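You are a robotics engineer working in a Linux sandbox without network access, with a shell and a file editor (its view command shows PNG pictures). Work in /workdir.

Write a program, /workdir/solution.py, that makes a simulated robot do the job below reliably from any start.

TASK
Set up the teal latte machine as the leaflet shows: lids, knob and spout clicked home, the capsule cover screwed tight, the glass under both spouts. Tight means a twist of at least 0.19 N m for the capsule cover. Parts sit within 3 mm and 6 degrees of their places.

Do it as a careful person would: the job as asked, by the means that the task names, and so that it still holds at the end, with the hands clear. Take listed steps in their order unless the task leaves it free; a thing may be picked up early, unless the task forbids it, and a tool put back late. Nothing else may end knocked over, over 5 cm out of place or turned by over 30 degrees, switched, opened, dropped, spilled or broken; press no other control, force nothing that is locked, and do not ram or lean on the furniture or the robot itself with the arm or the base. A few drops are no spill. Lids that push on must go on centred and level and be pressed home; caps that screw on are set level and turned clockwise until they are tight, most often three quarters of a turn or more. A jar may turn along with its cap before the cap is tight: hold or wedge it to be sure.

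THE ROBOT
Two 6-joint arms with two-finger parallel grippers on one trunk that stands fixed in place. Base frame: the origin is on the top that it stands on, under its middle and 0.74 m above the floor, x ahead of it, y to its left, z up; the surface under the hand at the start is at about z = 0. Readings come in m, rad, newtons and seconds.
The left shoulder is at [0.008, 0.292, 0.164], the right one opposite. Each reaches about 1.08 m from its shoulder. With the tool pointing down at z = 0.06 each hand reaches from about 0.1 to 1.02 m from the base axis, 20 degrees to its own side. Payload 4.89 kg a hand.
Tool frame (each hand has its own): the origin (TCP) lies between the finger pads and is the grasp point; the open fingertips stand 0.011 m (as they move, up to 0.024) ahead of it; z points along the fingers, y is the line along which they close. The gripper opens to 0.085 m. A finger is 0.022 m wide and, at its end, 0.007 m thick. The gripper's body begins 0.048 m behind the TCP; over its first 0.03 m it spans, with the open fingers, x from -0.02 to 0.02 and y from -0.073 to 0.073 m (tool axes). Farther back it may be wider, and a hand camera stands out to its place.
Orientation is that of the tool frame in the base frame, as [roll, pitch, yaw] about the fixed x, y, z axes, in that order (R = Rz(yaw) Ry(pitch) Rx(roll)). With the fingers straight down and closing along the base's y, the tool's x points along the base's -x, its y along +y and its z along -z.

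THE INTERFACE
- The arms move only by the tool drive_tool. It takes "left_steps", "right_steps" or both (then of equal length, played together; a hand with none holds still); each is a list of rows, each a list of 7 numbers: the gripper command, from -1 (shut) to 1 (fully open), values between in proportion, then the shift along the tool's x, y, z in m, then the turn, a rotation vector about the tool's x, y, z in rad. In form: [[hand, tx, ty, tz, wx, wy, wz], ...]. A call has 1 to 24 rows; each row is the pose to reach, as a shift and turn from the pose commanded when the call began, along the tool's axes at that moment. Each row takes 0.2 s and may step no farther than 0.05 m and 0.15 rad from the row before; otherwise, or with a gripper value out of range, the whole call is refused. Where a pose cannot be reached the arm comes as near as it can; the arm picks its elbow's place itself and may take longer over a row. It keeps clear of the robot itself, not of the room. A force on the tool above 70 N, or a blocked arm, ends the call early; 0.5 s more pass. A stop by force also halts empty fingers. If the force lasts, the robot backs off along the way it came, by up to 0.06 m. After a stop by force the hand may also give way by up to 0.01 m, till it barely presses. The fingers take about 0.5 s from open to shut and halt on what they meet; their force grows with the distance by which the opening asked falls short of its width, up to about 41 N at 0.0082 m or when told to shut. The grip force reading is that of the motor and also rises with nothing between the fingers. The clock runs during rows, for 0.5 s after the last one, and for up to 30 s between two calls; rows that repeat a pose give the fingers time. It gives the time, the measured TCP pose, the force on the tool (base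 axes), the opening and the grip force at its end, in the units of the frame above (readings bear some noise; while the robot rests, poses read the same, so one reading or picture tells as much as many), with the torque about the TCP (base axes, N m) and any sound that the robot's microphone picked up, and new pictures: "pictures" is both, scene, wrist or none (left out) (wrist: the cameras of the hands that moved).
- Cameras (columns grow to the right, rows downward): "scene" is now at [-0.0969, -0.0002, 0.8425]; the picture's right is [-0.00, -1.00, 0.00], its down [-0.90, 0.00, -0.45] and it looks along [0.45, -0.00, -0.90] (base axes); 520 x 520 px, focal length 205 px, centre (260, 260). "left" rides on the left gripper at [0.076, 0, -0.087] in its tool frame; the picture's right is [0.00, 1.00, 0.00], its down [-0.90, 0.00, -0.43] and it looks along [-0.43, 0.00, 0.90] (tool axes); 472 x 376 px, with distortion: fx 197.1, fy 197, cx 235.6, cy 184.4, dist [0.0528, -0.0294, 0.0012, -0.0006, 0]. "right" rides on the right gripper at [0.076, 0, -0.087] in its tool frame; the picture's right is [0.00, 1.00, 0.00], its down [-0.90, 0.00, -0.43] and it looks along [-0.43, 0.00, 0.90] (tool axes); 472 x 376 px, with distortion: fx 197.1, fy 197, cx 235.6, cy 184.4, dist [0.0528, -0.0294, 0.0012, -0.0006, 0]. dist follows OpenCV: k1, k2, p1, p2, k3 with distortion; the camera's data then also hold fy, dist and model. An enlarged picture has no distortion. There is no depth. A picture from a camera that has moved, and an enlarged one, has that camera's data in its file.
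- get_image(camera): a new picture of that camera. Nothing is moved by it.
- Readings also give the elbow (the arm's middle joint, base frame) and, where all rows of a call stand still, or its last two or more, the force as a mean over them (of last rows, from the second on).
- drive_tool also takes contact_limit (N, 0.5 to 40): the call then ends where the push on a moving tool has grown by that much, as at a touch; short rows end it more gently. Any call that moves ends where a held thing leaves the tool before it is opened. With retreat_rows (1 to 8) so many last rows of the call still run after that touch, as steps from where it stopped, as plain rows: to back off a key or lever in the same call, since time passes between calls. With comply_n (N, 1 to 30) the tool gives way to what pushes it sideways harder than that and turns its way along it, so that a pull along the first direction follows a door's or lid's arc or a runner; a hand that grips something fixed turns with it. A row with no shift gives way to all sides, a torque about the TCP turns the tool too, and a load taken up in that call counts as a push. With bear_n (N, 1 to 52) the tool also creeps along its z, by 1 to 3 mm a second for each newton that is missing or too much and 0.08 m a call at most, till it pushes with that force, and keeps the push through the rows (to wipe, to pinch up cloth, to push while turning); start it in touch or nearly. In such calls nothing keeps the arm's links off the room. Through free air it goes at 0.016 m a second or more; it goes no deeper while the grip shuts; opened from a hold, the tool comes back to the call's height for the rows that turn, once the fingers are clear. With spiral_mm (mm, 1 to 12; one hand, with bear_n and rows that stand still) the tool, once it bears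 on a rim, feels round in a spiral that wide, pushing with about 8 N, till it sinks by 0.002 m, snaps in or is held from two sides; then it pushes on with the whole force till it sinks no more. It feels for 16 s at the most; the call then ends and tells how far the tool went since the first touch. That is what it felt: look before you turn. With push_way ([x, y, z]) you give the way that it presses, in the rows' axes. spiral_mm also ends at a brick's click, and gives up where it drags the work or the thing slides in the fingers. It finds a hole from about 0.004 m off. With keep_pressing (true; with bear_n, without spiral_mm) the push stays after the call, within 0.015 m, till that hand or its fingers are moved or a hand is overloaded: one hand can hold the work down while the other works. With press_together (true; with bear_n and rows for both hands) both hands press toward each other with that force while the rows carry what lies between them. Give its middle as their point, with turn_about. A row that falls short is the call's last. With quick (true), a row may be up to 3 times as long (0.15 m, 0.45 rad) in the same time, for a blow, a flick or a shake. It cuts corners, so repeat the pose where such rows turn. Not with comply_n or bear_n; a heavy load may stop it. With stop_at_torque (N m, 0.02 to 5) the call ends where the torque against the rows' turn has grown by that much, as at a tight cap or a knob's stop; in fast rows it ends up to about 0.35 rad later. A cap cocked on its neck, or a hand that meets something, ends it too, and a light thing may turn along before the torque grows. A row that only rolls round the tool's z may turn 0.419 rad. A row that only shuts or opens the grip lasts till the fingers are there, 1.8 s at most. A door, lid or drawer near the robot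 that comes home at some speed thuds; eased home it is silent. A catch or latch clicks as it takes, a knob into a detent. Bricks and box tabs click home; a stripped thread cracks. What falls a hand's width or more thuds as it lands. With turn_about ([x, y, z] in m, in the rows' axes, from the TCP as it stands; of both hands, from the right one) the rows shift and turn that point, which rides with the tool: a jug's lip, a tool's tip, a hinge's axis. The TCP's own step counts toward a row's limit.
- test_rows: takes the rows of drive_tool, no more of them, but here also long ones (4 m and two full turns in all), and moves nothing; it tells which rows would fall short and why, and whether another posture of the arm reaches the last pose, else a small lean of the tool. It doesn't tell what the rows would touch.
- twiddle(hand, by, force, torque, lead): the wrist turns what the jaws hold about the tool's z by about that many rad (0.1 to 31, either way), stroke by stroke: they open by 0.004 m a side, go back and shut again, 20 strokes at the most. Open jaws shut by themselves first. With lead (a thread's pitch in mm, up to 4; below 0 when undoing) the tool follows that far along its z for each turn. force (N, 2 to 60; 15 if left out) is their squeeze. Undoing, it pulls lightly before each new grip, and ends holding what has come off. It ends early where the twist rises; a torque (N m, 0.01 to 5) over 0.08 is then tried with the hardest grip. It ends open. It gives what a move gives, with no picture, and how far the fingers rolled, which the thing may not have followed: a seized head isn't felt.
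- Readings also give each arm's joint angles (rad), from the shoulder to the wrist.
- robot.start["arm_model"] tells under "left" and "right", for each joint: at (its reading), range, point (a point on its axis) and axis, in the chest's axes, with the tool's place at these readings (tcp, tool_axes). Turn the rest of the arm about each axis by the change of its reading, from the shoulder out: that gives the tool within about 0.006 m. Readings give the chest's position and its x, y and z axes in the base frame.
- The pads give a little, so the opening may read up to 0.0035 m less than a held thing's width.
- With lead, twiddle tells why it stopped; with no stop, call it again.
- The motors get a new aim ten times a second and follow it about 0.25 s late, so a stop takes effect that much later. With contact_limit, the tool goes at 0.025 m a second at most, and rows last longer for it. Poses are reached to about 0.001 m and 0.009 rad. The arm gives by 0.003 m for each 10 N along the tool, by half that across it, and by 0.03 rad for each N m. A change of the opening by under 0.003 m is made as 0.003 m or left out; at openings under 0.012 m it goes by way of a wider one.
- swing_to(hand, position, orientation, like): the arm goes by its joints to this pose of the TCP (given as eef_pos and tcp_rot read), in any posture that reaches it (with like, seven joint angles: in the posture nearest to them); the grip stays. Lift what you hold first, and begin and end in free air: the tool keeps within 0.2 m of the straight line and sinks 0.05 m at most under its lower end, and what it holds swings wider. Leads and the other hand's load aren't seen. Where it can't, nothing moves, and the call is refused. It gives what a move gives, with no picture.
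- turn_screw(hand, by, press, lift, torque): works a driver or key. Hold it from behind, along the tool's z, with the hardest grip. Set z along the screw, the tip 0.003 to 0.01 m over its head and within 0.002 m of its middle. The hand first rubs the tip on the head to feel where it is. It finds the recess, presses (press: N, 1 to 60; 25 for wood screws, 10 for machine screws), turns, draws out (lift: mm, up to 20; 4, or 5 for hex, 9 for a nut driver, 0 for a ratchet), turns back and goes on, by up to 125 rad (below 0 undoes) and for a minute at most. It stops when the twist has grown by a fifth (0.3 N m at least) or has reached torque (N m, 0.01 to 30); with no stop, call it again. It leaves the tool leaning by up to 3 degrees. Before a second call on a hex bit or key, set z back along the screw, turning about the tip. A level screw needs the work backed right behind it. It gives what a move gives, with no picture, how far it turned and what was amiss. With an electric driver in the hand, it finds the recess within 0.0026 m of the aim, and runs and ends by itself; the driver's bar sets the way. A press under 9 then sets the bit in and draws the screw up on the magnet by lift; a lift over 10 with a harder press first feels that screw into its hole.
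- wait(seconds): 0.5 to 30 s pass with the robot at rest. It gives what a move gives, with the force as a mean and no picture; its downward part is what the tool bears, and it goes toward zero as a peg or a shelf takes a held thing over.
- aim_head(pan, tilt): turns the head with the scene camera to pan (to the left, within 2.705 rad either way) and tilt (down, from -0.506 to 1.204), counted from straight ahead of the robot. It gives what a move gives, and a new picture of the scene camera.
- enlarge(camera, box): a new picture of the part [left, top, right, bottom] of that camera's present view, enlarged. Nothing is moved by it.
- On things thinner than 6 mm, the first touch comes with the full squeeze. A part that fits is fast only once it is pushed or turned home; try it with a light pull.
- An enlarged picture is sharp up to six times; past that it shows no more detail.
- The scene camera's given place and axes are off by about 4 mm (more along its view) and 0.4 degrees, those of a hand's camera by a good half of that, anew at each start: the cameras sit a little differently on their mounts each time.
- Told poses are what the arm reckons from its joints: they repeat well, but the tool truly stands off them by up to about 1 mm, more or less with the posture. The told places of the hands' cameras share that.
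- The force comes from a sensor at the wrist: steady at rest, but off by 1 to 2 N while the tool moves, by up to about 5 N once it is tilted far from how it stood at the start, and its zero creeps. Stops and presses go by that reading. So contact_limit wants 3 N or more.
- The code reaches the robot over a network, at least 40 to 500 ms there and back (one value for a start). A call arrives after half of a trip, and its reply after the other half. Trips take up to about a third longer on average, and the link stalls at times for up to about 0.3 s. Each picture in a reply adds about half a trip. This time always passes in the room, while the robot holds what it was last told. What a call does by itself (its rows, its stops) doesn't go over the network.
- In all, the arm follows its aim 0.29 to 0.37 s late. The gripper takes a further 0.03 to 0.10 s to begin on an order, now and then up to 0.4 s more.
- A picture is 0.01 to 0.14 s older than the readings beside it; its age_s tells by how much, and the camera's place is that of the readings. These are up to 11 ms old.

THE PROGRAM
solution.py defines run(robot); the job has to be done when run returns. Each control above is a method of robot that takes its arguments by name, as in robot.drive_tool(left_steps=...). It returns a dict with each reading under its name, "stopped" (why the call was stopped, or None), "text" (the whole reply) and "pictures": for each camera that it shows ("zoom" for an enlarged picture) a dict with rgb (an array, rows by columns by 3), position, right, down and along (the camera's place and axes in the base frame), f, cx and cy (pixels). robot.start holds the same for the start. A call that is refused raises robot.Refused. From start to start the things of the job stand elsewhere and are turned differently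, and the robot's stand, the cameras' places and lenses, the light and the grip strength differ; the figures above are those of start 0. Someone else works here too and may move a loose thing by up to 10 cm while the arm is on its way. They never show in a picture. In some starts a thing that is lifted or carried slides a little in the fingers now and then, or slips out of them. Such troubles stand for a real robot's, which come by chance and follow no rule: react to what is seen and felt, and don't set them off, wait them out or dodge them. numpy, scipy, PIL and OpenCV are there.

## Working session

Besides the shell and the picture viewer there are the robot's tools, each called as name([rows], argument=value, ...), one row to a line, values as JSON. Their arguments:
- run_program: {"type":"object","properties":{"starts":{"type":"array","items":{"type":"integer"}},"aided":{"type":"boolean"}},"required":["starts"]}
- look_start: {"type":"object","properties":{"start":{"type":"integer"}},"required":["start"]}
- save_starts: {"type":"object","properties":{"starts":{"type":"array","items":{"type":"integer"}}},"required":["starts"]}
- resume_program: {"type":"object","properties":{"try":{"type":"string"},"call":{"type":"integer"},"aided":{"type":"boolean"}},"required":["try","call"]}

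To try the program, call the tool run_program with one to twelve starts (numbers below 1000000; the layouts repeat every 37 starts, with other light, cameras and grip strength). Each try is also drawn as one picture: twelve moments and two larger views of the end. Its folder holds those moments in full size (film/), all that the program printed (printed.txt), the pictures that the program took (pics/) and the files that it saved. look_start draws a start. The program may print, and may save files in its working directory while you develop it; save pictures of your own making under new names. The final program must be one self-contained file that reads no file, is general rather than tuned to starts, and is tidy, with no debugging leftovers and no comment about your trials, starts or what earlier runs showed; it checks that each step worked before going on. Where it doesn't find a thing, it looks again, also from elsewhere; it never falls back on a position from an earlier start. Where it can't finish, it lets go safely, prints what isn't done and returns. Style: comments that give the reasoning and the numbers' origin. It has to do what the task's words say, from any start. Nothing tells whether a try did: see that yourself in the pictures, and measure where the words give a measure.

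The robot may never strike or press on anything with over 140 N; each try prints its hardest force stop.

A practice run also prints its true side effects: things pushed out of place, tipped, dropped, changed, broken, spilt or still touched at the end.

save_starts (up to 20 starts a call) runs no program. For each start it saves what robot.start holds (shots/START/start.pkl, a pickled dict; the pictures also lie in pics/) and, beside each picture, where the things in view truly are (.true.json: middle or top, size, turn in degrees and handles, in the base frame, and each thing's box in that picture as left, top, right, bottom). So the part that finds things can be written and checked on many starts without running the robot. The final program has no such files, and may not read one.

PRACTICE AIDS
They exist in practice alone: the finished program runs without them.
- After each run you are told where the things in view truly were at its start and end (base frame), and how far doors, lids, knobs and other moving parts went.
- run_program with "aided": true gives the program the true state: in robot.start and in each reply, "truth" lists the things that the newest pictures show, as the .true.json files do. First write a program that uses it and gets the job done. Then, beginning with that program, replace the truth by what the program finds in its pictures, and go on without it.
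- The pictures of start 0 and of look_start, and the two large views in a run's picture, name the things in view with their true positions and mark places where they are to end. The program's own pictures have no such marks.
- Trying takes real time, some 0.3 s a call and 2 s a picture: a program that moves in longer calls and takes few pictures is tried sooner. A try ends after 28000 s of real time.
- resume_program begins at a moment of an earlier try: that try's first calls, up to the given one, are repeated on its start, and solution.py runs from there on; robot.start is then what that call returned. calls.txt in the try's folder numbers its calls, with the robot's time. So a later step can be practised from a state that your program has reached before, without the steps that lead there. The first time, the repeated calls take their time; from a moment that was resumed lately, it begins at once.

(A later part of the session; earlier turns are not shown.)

View /workdir/pics/m.png

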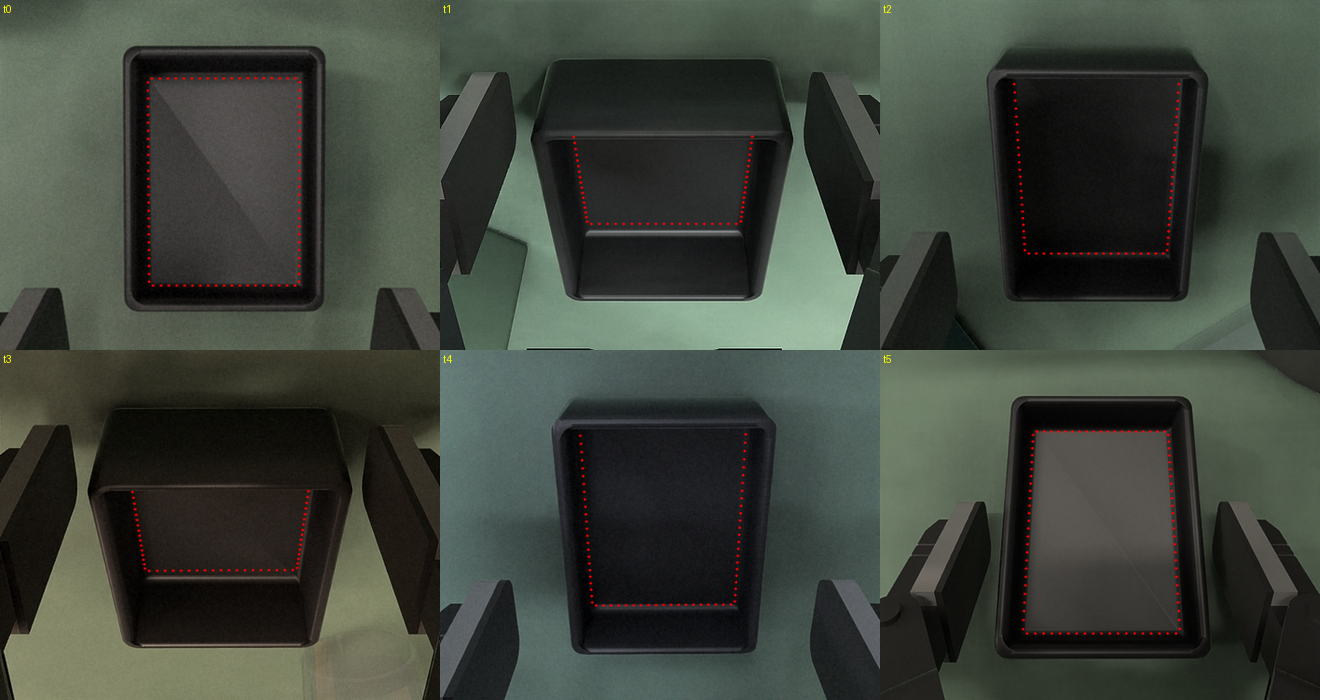

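```bash
cd /workdir && wc -l src/*.py && ls dev tools data | head -150
```

```text
    89 src/a_geom.py
   161 src/b_shape.py
   282 src/c_kit.py
   253 src/d_view.py
   209 src/e_find.py
   231 src/f_arm.py
   256 src/g_cell.py
   275 src/h_plan.py
   195 src/i_look.py
   340 src/j_job.py
  2291 total
data:
att.pkl
cases013.pkl
cases014.pkl
seat_cases.pkl
src_016

dev:
aided.py
cases.py
cases1.py
e1.py
e2.py
e3.py
e4.py
log.py
m1.py
m2.py
m3.py
m4.py
m5.py
m6.py
mkatt.py
names.py
only_survey.py
sabo.py
t1.py
t10.py
t11.py
t12.py
t13.py
t14.py
t15.py
t16.py
t17.py
t18.py
t19.py
t2.py
t20.py
t21.py
t22.py
t23.py
t24.py
t25.py
t26.py
t27.py
t28.py
t29.py
t3.py
t30.py
t31.py
t32.py
t33.py
t34.py
t35.py
t36.py
t4.py
t40.py
t41.py
t5.py
t50.py
t51.py
t52.py
t53.py
t54.py
t55.py
t56.py
t57.py
t58.py
t59.py
t6.py
t60.py
t61.py
t7.py
t70.py
t71.py
t72.py
t73.py
t74.py
t75.py
t76.py
t77.py
t78.py
t8.py
t9.py
xlib.py

tools:
build.py
dims.py
dv.py
ed.py
layouts.py
mont.py
showlog.py
tri.py
```

```bash
cd /workdir && cat src/a_geom.py src/b_shape.py src/c_kit.py
```

```text
import copy
import functools
import itertools
import math
import re
from collections import Counter, namedtuple
from dataclasses import dataclass

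import cv2
import numpy as np
from scipy.spatial.transform import Rotation

MM = 1e-3
DEG = math.pi / 180
UP = np.array([0., 0., 1.])
# Turns a shift in mm and a rotation vector in degrees into m and rad.
MM_DEG = np.repeat([MM, DEG], 3)


# ------------------------------------------------------------------ poses
# A pose is a 4 x 4 matrix; lengths are in m, angles in rad.

def shift(x=0., y=0., z=0.):
    T = np.eye(4)
    T[:3, 3] = x, y, z
    return T


def turn(x=0., y=0., z=0.):
    """The pose that turns by this rotation vector."""
    T = np.eye(4)
    T[:3, :3] = cv2.Rodrigues(np.array([x, y, z], float))[0]
    return T


def nudge(v):
    """Shift v[:3] and rotation vector v[3:] as one pose."""
    return shift(*v[:3]) @ turn(*v[3:6])


def standing(x, y, yaw, z=0.):
    return shift(x, y, z) @ turn(z=yaw)


def inv(T):
    U = np.eye(4)
    U[:3, :3] = T[:3, :3].T
    U[:3, 3] = -T[:3, :3].T @ T[:3, 3]
    return U


def apply(T, points):
    return np.asarray(points, float) @ T[:3, :3].T + T[:3, 3]


def raised(T, height):
    return shift(z=height) @ T


def between(A, B, share):
    """The pose this far along the straight way from A to B."""
    step = inv(A) @ B
    return A @ shift(*step[:3, 3] * share) @ turn(*rotvec(step) * share)


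def rotvec(T):
    return Rotation.from_matrix(T[:3, :3]).as_rotvec()


def yaw_of(T):
    return math.atan2(T[1, 0], T[0, 0])


def lean_of(T):
    """Angle between a pose's z and the vertical."""
    return math.acos(min(1., max(-1., T[2, 2])))


def wrap(angle, period=2 * math.pi):
    return (angle + period / 2) % period - period / 2


def norm(v):
    return float(np.linalg.norm(v))


def unit(v):
    return v / np.maximum(np.linalg.norm(v, axis=-1, keepdims=True), 1e-12)


# ----------------------------------------------------------------- shapes

def rounded(a, b, r, facets):
    """Corners, anticlockwise, of a rectangle of half sizes a, b with corner radius r."""
    r = max(r, 1e-4)
    steps = np.linspace(0, 1, facets + 1) if facets else np.array([.5])
    out = []
    for quarter, (sx, sy) in enumerate(((1, 1), (-1, 1), (-1, -1), (1, -1))):
        t = (quarter + steps) * math.pi / 2
        out.append(np.c_[sx * (a - r) + r * np.cos(t), sy * (b - r) + r * np.sin(t)])
    return np.vstack(out)


class Shape:
    """The edges of a thing as a camera sees them, the convex solids that hide edges, and the
    rounded blocks that the arms keep clear of.

    Sizes are given in mm. Each edge sample has a point, a tangent and the normals of
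    the two faces that meet there. A crease shows if either face is turned to the
    camera; any other edge only where it is the outline. 'tone' tells, where it is
    known, whether the left of the tangent (seen from above) is the lighter side.
    """
    SPACING = 2.5

    def __init__(self, clear=False):
        self.clear = clear
        self.samples = np.zeros((0, 15))
        self.solids, self.blocks = [], []

    def _edges(self, starts, ends, normals_a, normals_b, crease, at, tone=0):
        rows = []
        for p, q, a, b, sharp in zip(starts, ends, normals_a, normals_b, crease):
            length = norm(q - p)
            if length < .2:
                continue
            count = max(1, round(length / self.SPACING))
            turned = at[:3, :3] @ np.c_[(q - p) / length, a, b]
            for k in range(count):
                point = apply(at, (p + (q - p) * (k + .5) / count) * MM)
                rows.append([*point, *turned.T.ravel(), sharp, tone, min(1., length / self.SPACING)])
        if rows:
            self.samples = np.vstack([self.samples, rows])

    def body(self, a, b, r, levels, at=(0, 0), frame=None, edges='creases', hides=True):
        """A convex body: a rounded rectangle, drawn in by an inset at each level (z, inset).

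        edges is 'creases', 'outline' (for a body whose corners are rounded off) or None.
        """
        at = (np.eye(4) if frame is None else frame) @ shift(at[0] * MM, at[1] * MM)
        low, high = levels[0][0], levels[-1][0]
        self.blocks.append((at @ shift(z=(low + high) / 2 * MM), np.array([a, b, (high - low) / 2, r]) * MM))
        facets = 10 if r == a == b else 3 if r else 0
        rings = [np.c_[rounded(a - d, b - d, r - d, facets), np.full(4 * facets + 4, z)]
                 for z, d in levels]
        if r == a == b:
            rings = [np.delete(ring, np.s_[facets::facets + 1], 0) for ring in rings]
        side = unit(np.roll(rings[0], -1, 0) - rings[0])
        up = np.tile(UP, (len(side), 1))
        faces = [-up] + [unit(np.cross(side, hi - lo)) for lo, hi in zip(rings, rings[1:])] + [up]
        planes = np.vstack([np.c_[n, -(n * ring).sum(1) * MM] for n, ring in zip(faces[1:-1], rings)]
                           + [[0, 0, -1, low * MM], [0, 0, 1, -high * MM]])
        if hides and not self.clear:
            middle, size = self.blocks[-1]
            self.solids.append((planes @ inv(at), middle[:3, 3], norm(size[:3])))
        if not edges:
            return self
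        limit = math.cos(50 * DEG) if edges == 'creases' else -1
        for ring, below, above in zip(rings, faces, faces[1:]):
            self._edges(ring, np.roll(ring, -1, 0), below, above, (below * above).sum(1) < limit, at)
        for lo, hi, face in zip(rings, rings[1:], faces[1:]):
            before = np.roll(face, 1, 0)
            self._edges(lo, hi, before, face, (before * face).sum(1) < limit, at)
        return self

    def box(self, a, b, z0, z1, at=(0, 0), **more):
        return self.body(a, b, 0, [(z0, 0), (z1, 0)], at, **more)

    def drum(self, r, levels, at=(0, 0), **more):
        return self.body(r, r, r, levels, at, **more)

    def hollow(self, a, b, floor, top, wall):
        """Give a body that hides nothing by itself a floor and four walls that do. a, b: half its inner sizes."""
        blocks = list(self.blocks)
        self.box(a, b, 0, floor, edges=None)
        for side in (-1, 1):
            self.box(wall / 2, b, floor, top, (side * (a + wall / 2), 0), edges=None)
            self.box(a, wall / 2, floor, top, (0, side * (b + wall / 2)), edges=None)
        self.blocks = blocks
        return self

    def mark(self, a, b, r, z, at=(0, 0), tone=0, face=1):
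        """A closed line on a face that looks up (or, with face -1, down).

        Its tone is +1 if it is lighter inside, -1 if darker.
        """
        ring = rounded(a, b, r, 10 if r == a == b else 3 if r else 0)[::face]
        return self.line(np.vstack([ring, ring[:1]]) + at, z, tone, face)

    def ring(self, r, z, at=(0, 0), tone=0, face=1):
        return self.mark(r, r, r, z, at, tone, face)

    def line(self, corners, z, tone=0, face=1):
        points = np.c_[corners, np.full(len(corners), z)].astype(float)
        normals = np.tile(face * UP, (len(points) - 1, 1))
        self._edges(points[:-1], points[1:], normals, normals, np.ones(len(normals)), np.eye(4), tone)
        return self

    def shown(self, eye):
        """Which samples show from this point of the shape's own frame."""
        s = self.samples
        sight = eye - s[:, :3]
        a, b = (s[:, 6:9] * sight).sum(1) > 0, (s[:, 9:12] * sight).sum(1) > 0
        mask = np.where(s[:, 12] > 0, a | b | self.clear, a != b)
        mask[mask] = ~self.hides(s[mask, :3], eye, -.3 * MM)
        return mask

    def hides(self, points, eye, grow):
        """Which points lie behind the solids, when these are grown by so much."""
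        hidden = np.zeros(len(points), bool)
        rays = unit(points - eye)
        for planes, middle, radius in self.solids:
            offset = middle - eye
            near = ~hidden & (offset @ offset - (rays @ offset) ** 2 < (radius + 2 * MM) ** 2)
            if not near.any():
                continue
            start = points[near] @ planes[:, :3].T + (planes[:, 3] - grow)
            end = planes[:, :3] @ eye + planes[:, 3] - grow
            with np.errstate(divide='ignore', invalid='ignore'):
                t = start / (start - end)
            enter = np.where(start > 0, np.where(end < 0, t, 2.), 0.).max(1)
            leave = np.where((end > 0) & (start <= 0), t, 1.).min(1)
            hidden[near] = enter < leave
        return hidden

    def rod(self, r, start, end, **more):
        """A round rod between two points."""
        way = np.subtract(end, start, dtype=float)
        axis = unit(np.cross(UP, way)) * math.acos(way[2] / norm(way))
        frame = shift(*np.multiply(start, MM)) @ turn(*axis)
        return self.drum(r, [(0, 0), (norm(way), 0)], frame=frame, **more)

    def heights(self, pose):
        """The lowest and the highest z of the blocks, with the shape at this pose."""
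        ends = []
        for frame, size in self.blocks:
            up = pose[2] @ frame
            half = np.abs(up[:3]) @ (size[:3] - (size[3], size[3], 0)) + size[3] * norm(up[:2])
            ends += [up[3] - half, up[3] + half]
        return min(ends), max(ends)

    def hull(self):
        """At most 80 points, spread evenly over the edges."""
        points = self.samples[:, :3]
        chosen, gaps = [], np.full(len(points), np.inf)
        while len(chosen) < 80 and gaps.max() > 3 * MM:
            chosen.append(points[gaps.argmax()])
            gaps = np.minimum(gaps, np.linalg.norm(points - chosen[-1], axis=1))
        return np.array(chosen)



# ------------------------------------------------------------- the gripper
# Sizes in mm and tool axes, measured in pictures that one hand took of the other.

def fingertip(width):
    """How far the fingertips stand ahead of the TCP: they swing on links of 57 mm."""
    return .0245 - .0572 + math.sqrt(.0572 ** 2 - (width / 2 - .005) ** 2)


def finger_joints(width):
    """Half the opening, the fingertip's z, and the (y, z) of the joints of a finger's links."""
    half, tip = width / 2 / MM, fingertip(width) / MM
    knuckle = np.array([57, -64]) + np.array([7, -25]) * width / .085
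    return half, tip, np.array([(13, -80), (half + 8, tip - 43), (half + 26, tip - 51), knuckle, (35, -90)])


@functools.lru_cache
def hand_shape(width):
    """What the hand hides from the cameras."""
    half, tip, joints = finger_joints(width)
    shape = Shape().body(18, 34, 12, [(-100, 0), (-50, 4)], edges=None).drum(38, [(-200, 0), (-100, 0)], edges=None)
    for side in (-1, 1):
        shape.box(10.5, 3.3, tip - 38, tip - 1, (0, side * (half + 4)), edges=None)
        shape.box(8, 3, tip - 40, tip - 6, (0, side * (half + 10)), edges=None)
        for (a, b), depth in zip(zip(joints, joints[1:]), (18, 13, 13, 13)):
            y, z = b - a
            frame = shift(0, side * a[0] * MM, a[1] * MM) @ turn(x=math.atan2(-side * y, z))
            shape.box(depth, 6, -3, math.hypot(y, z) + 3, frame=frame, edges=None)
    return shape


@functools.lru_cache
def hand_balls(width):
    """Balls (x, y, z, radius in m) that fill the hand: those of the fingers, and the rest."""
    half, tip, joints = finger_joints(width)
    fingers = [(x, half + 3.5, tip - z, 3.5) for x in (-7.5, 0, 7.5) for z in (3.5, 11, 21, 33)]
    fingers += [(x, half + 8, tip - z, 5) for x in (-3, 3) for z in (11, 21, 33)]
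    body = [(x, *(a + (b - a) * share), 8) for (a, b), depth in zip(zip(joints, joints[1:]), (12, 7, 7, 7))
            for x in (-depth, depth) for share in (.5, 1)]
    body += [(0, 9, -64, 17), (0, 25, -84, 19)]
    fingers, body = (np.vstack([side, np.multiply(side, (1, -1, 1, 1))]) for side in (fingers, body))
    body = np.vstack([body, [(0, 0, -z, 40) for z in (115, 140, 170, 200)],
                      [(-42, 0, -95, 18), (-42, 0, -112, 18), (82, 0, -99, 21), (54, 0, -108, 12)]])
    return fingers * MM, body * MM


@dataclass(eq=False)
class Grip:
    """The tool's pose in a part's frame, the part's width there, the tilt in degrees, and how little it is liked."""
    tool: np.ndarray
    width: float
    tilt: float
    cost: float


def tool_at(point, yaw, tilt, width):
    """The tool with its fingertips' middle at this point.

    With yaw and tilt 0 the fingers point down and close along y, with the camera towards -x;
    a tilt leans the hand towards its camera's side.
    """
    return shift(*point) @ turn(z=yaw) @ turn(y=math.pi - tilt) @ shift(z=-fingertip(width))


def grips(width, low, yaws=(0,), tilts=(0, 15, -15, 30, -30, 45, -45), ahead=(0,), best_tilt=0, cost=0):
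    """Ways to hold a part where it is this wide, with no fingertip lower than 'low' (mm).

    Yaws and tilts are in degrees; 'ahead' moves the fingertips along the pads' width.
    """
    out = []
    for yaw, tilt, step in itertools.product(yaws, tilts, ahead):
        # The lower corner of a tilted pad, which is 22 mm wide, sets the height.
        point = apply(turn(z=yaw * DEG), [step * MM, 0, (low + 11 * abs(math.sin(tilt * DEG))) * MM])
        out.append(Grip(tool_at(point, yaw * DEG, tilt * DEG, width * MM), width * MM, abs(tilt),
                        cost + abs(tilt - best_tilt) / 15))
    return out


def slanted(width, height, yaws=(0,), tilts=(45, 60, 90, 120, 135, 180), up=0):
    """Ways to hold a fallen part, with the fingertips at this height of its axis (mm), tilted to either side.

    Going from one slant to the opposite one, the hand turns the part by a quarter. 'up' moves the pads
    along their width, away from the bench. Pads that stand square reach 4 mm past the axis.
    """
    return [Grip(tool_at((0, 0, height * MM), yaw * DEG, tilt * DEG, width * MM)
                 @ shift(up * MM * np.sign(tilt), 0, 4 * MM * (tilt % 90 == 0)),
                 width * MM, abs(tilt), abs(abs(tilt) % 90 - 45) / 30)
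            for yaw in yaws for tilt in {*tilts, *np.negative(tilts)} - {-180}]


def endwise(width, middle, past, tilts=(0,)):
    """Ways to hold a fallen part with the fingers closing along its axis, at this point (x, z) and so far past it (mm).

    They serve to take it away from what it has rolled against.
    """
    return [Grip(shift(middle[0] * MM, 0, middle[1] * MM) @ turn(x=side * 90 * DEG) @ grip.tool, grip.width, 90, grip.cost)
            for side in (1, -1) for grip in grips(width, -past, (0, 180), tilts, cost=2)]


# ----------------------------------------------------- the machine's parts
# All sizes (mm) were measured in the hand cameras' pictures. A thing's frame stands under
# its middle; the machine's x runs to its right and its y to its back.

class Thing:
    """period: the turn after which it looks the same (0: round). colours: what it looks like.

    rests: how it stands on the bench, with a span of headings. What looks nearly the same turned by half
    is tried in both halves. falls: the same for the ways in which it may lie after a fall.
    """

    def __init__(self, name, shape, period=2 * math.pi, colours=()):
        self.name, self.shape, self.period, self.colours = name, shape, period, colours
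        self.height = shape.samples[:, 2].max(initial=0)
        self.radius = np.hypot(*shape.samples[:, :2].T).max(initial=0)
        self.rests = [(np.eye(4), (start, min(start + math.pi, period))) for start in np.arange(0, period or 1, math.pi)]
        self.falls = []


class Part(Thing):
    """A thing that has a seat on a host.

    depth: how far (mm) it sinks between first entering the seat and being home. catch: the last
    stretch of that, which takes a push or a thread.
    """

    def __init__(self, name, shape, period, colours, grips, host, seat, depth, catch=0, round_=False):
        super().__init__(name, shape, period, colours)
        self.grips, self.host = grips, host
        self.seat, self.depth, self.catch = shift(*np.multiply(seat, MM)), depth * MM, catch * MM
        # The turns that make no difference to a grip or to the seat.
        self.turns = [turn(z=a) for a in np.arange(0, 6.28, 15 * DEG if round_ or not period else period)]
        self.fallen_grips = []

    def may_fall(self, attitudes, fallen_grips):
        """Note how it may come to lie, as (roll, pitch, spin about its own axis) in degrees, and how it is held then."""
        self.fallen_grips = fallen_grips
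        for roll, pitch, spin in np.multiply(attitudes, DEG):
            pose = turn(roll, pitch) @ turn(z=spin)
            points = apply(pose, self.shape.samples[:, :3])
            middle = (points.min(0) + points.max(0)) / 2
            upside_down = lean_of(pose) > 179 * DEG
            self.falls.append((shift(-middle[0], -middle[1], -points[:, 2].min()) @ pose,
                               (0, self.period if upside_down else 2 * math.pi)))


def machine_shape():
    shape = Shape()
    for half, middle in ((58.5, -84.5), (55.5, 87.5)):
        shape.box(half, 85, 3, 28, (middle, 0), hides=False)
    shape.box(29, 47, 3, 28, (3, 38), edges=None, hides=False).line([(-26, -9), (32, -9)], 28)
    shape.box(143, 85, 0, 4, edges=None)
    shape.mark(38.7, 28.2, 0, 28, (95, -45)).mark(43.7, 28.2, 0, 28, (-91, 20)).ring(8, 13, (-91, 20), 1)
    shape.body(41.5, 41.5, 5, [(28, 0), (172, 0), (174, .8), (175, 2.5)], (3, 38), edges='outline')
    shape.body(34, 21, 3, [(138, 0), (172, 0), (173.5, .6), (174.5, 2)], (3, -23.5), edges='outline')
    shape.drum(7, [(127, 3), (138, 0)], (3, -35), edges=None)
    shape.drum(22.5, [(175, 0), (183, 0)], (3, 25.2), edges=None, hides=False)
    shape.ring(22.5, 183, (3, 25.2), 1).ring(20.5, 183, (3, 25.2), -1)
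    for i, j in itertools.product(range(-2, 3), repeat=2):
        shape.mark(1.3, 1.3, 0, 175, (3 + 4.7 * i, 25.2 + 4.7 * j), -1)
    return shape


def grid_shape():
    shape = Shape()
    for slot in range(6):
        shape.mark(19.3, 2, 0, 14, (0, (slot - 2.5) * 9.5))
    # Each slot fits the next one too, so the slots must not outvote the outline.
    shape.samples[:, 14] *= np.where(np.abs(shape.samples[:, 3]) > .5, .2, 1)
    return shape.box(28, 37, 6, 14).box(24.5, 33.5, 0, 5.5, edges='outline')


def vessel_shape(half, height):
    """A clear box with walls of 2.5 mm, whose rim is lighter than its surroundings."""
    shape = Shape(clear=True).body(half, 27, 4, [(0, 0), (height, 0)], edges='outline')
    return shape.mark(half, 27, 4, height, tone=1).mark(half - 2.5, 24.5, 2, height, tone=-1)


def frothing_lid_shape():
    shape = Shape().box(38, 27.5, 6, 30).box(34.3, 23.6, 0, 6, edges='outline')
    for hole in ((-26, -13), (14, 4)):
        shape.ring(8.3, 30, hole, -1).ring(6, 30, hole, 1).ring(4.8, 30, hole, -1)
    return shape


MACHINE = Thing('machine', machine_shape(), colours=('teal',))
TRAY = Part('drip tray',
            Shape().body(28, 37, 4, [(0, 2), (2, 0), (23.3, 0), (24, .7)], edges='outline').mark(26, 35, 2, 24),
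            math.pi, ('grey',),
            grips(56, 6, (90,), (12, 20, 28, 0), (-30,), 12) + grips(56, 6, (90,), (-24, -32), (30,), -24, 1.5)
            + grips(56, 6, (90,), cost=2) + grips(74, 6, cost=2),
            MACHINE, (3, -45, 8), 20)
GRID = Part('drip grid', grid_shape(), math.pi, ('grey', 'cream'),
            grips(56, 7, (90,), (12, 18, 26, 34), (-24, -14), 18) + grips(56, 7, (90,), (-34, -42), (24, 14), -34, 1.5)
            + grips(56, 7, (90,), (0,), cost=2) + grips(74, 7, cost=2),
            TRAY, (0, 0, 18), 6)
TANK = Part('water tank', vessel_shape(42.5, 140), math.pi, ('clear',),
            grips(54, 108), MACHINE, (-91, 20, 13), 15)
TANK_LID = Part('tank lid',
                Shape().body(43, 27.5, 2, [(6, 1), (7, 0), (11, 0), (12, 1)], edges='outline')
                .body(21.5, 6, 2.5, [(12, 0), (24.5, 0), (26, 1.5)], edges='outline')
                .box(39.3, 23.7, 0, 6, edges='outline'),
                math.pi, ('grey',), grips(12, 13.5) + grips(43, 13.5, (90,), cost=1.5), TANK, (0, 0, 134), 6, catch=2)
CAPSULE = Part('capsule',
               Shape().drum(18.3, [(0, 0), (1, 0)], edges='outline')
               .drum(14.7, [(1, 0), (23, 2.6), (26, 4.2)], edges='outline').ring(10.5, 26),
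               0, ('purple',), grips(26.5, 10), MACHINE, (3, 25.2, 175), 8)
COVER = Part('capsule cover',
             Shape().drum(27.5, [(0, 0), (32, 0), (34, 2.1)], edges='outline').ring(25.4, 34)
             .body(21.2, 5, 2, [(34, 0), (45, 0), (46, 1)], edges='outline'),
             math.pi, ('grey',), grips(55, 12, tilts=(0, 20, -20)), MACHINE, (3, 25.2, 175), 8, catch=3.3,
             round_=True)
CONTAINER = Part('milk container', vessel_shape(37.5, 95), math.pi, ('clear',),
                 grips(54, 63) + grips(75, 63, (90,), cost=2), MACHINE, (95, -45, 13), 15)
FROTHING_LID = Part('frothing lid', frothing_lid_shape(), 2 * math.pi, ('cream',),
                    grips(55, 9, (0, 180)) + grips(76, 9, (90, 270), cost=2), CONTAINER, (0, 0, 89), 6, catch=2)
TUBE = Part('suction tube',
            Shape().drum(4.3, [(0, 0), (111, 0)], edges='outline').drum(8.05, [(111, 0), (125, 0)]).ring(2, 125, tone=-1),
            0, ('grey', 'cream'), grips(16, 112.5), FROTHING_LID, (14, 4, -81), 111)
KNOB = Part('froth knob',
            Shape().drum(14, [(0, 0), (20, 0), (22, 2)], edges='outline').ring(12, 22).ring(9, 0, face=-1),
            0, ('brown',), grips(28, 4), TUBE, (0, 0, 111), 14, catch=2)
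SPOUT = Part('milk spout',
             Shape().drum(4.3, [(0, 0), (12, 0)], edges='outline')
             .drum(7.9, [(12, 0), (28.2, 0), (30, 1.8)], edges='outline').ring(6.1, 30)
             .rod(4, (0, 0, 20.5), (-46, 0, 17), edges='outline').rod(4, (-46, 0, 17), (-53, 0, 4), edges='outline'),
             2 * math.pi, ('grey',), grips(16, 14.5, (0, 180)), FROTHING_LID, (-26, -13, 18), 12, catch=2)
GLASS = Part('glass',
             Shape(clear=True).drum(27.75, [(0, 5.4), (76.3, 0)], edges='outline')
             .ring(27.75, 76.3, tone=1).ring(24.7, 76.3, tone=-1).ring(19.8, 6.5, tone=1),
             0, ('clear',), grips(52.5, 42, (0,), (-70, -60, -52, -45, -38, 45, 55, 0), best_tilt=-60),
             GRID, (0, -1, 14), 0)
# The leaflet's order.
PARTS = [TRAY, GRID, TANK, TANK_LID, CAPSULE, COVER, CONTAINER, FROTHING_LID, TUBE, KNOB, SPOUT, GLASS]

# The attitudes follow from the shapes. The grid and the tank lid don't stay on their edges: let go
# at 75 degrees, they tip over onto their feet.
FLAT_SIDES = [(90, 0, 0), (0, 90, 0), (180, 0, 0)]
TRAY.may_fall(FLAT_SIDES, slanted(56, 12, (90,)) + slanted(74, 12))
GRID.may_fall([(75, 0, 0), (180, 0, 0)], slanted(56, 4.5, (90,), (135,)) + slanted(56, 3, (90,), (120,))
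              + slanted(56, 9, (90,), (180,)) + slanted(74, 9, tilts=(180,)))
TANK.may_fall(FLAT_SIDES, slanted(54, 115, tilts=(45, 90)) + slanted(54, 25, tilts=(135, 180)))
TANK_LID.may_fall([(75, 0, 0), (0, 75, 0), (147, 0, 0), (180, 0, 0)], slanted(55, 9, tilts=(120, 135, 180))
                  + slanted(78.6, -3, (90,), (130,)) + slanted(78.6, 1, (90,), (180,)))
CAPSULE.may_fall([(0, 105.7, 0), (0, 180, 0)],
                 slanted(26.5, 15, tilts=(45, 60, 75)) + slanted(36.6, 9, tilts=(135, 150, 180)))
COVER.may_fall([(0, 90, spin) for spin in (0, 45, 90, 135)] + [(0, 150, 90), (0, 180, 0)],
               slanted(55, 18) + endwise(46, (0, 23), 3))
CONTAINER.may_fall(FLAT_SIDES, slanted(54, 70, tilts=(45, 90)) + slanted(75, 70, (90,), (45, 90))
                   + slanted(54, 25, tilts=(135, 180)))
FROTHING_LID.may_fall(FLAT_SIDES + [(-90, 0, 0), (0, -90, 0)], slanted(55, 18, (0, 180)) + slanted(76, 18, (90, 270)))
TUBE.may_fall([(0, 88.1, 0)], slanted(16, 118.4, tilts=(60,), up=-2) + slanted(16, 117, tilts=(90,))
              + [grip for height in (30, 60, 90) for grip in slanted(8.6, height, tilts=(90,))])
KNOB.may_fall([(0, 90, 0), (0, 180, 0)], slanted(28, 11) + endwise(22, (0, 11), 3))
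# On its side, the spout is turned by the 4 mm of its head that stand above its arm. From its head it is
# brought onto its side by way of a stand with the arm up, from which it rolls over.
SPOUT.may_fall([(90, 0, 4.3), (-90, 0, -4.3), (0, 98, 0), (0, 192, 0)],
               slanted(15.8, 24.6, (90, 270), (30, 38), up=4) + slanted(15.8, 21, tilts=(45, 140, 180))
               + endwise(30, (0, 15), 5, (0, 25, -25)) + endwise(8, (-27, 18.5), 4.5, (0, 25, -25)))
GLASS.may_fall([(0, 86, 0), (0, 180, 0)], slanted(52.5, 50, tilts=(45, 90)) + slanted(48, 24, tilts=(135, 180))
               + endwise(76, (0, 38), 3))

# The tube and the spout are stuck in a wooden block, at these places; the spout sags in its hole.
BLOCK = Thing('drying block', Shape().box(40, 20, 0, 36, (22.5, 0)).box(22.5, 20, 0, 26, (-40, 0)), colours=('brown',))
IN_BLOCK = {TUBE: shift(.0465, 0, .006), SPOUT: shift(-.0023, 0, .024) @ turn(y=-3 * DEG)}
TUBE.rests = SPOUT.rests = []

# The leaflet (A3) leans back by 28 degrees on a riser. Its stand also tells where the
# bench's walls and the pendant lamp are, and from where on the bench belongs to the neighbouring job.
LEAFLET = Thing('leaflet', Shape().box(210, 1, 0, 301, frame=shift(0, -.0925, .1) @ turn(x=-28.3 * DEG))
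                .box(220, 103, 0, 100, (0, -3), edges=None), colours=('grey', 'cream'))
LEAFLET.rests = [(np.eye(4), (-120 * DEG, -60 * DEG))]
ROOM = Thing('room', Shape().box(100, 900, 0, 1500, (-710, 0), edges=None).box(1500, 100, 0, 1500, (0, 195), edges=None)
             .box(300, 60, 0, 75, (740, -200), edges=None).box(300, 120, 0, 380, (880, 0), edges=None)
             .box(200, 400, 0, 200, (990, -300), edges=None)
             .drum(320, [(725, 0), (1400, 0)], (285, -630), edges=None, hides=False))

# In the base frame: the bench's top, and the mast of the scene camera.
BENCH = Thing('bench', Shape().box(2000, 2000, -100, 0, edges=None, hides=False))
MAST = Thing('mast', Shape().drum(58, [(0, 0), (42, 0)], edges=None).box(98, 31, 0, 118, (-15, 0), edges=None)
             .rod(38, (-8, 0, 100), (-100, 0, 500), edges=None)
             .rod(45, (-100, 0, 500), (-130, 0, 900), edges=None, hides=False))
```

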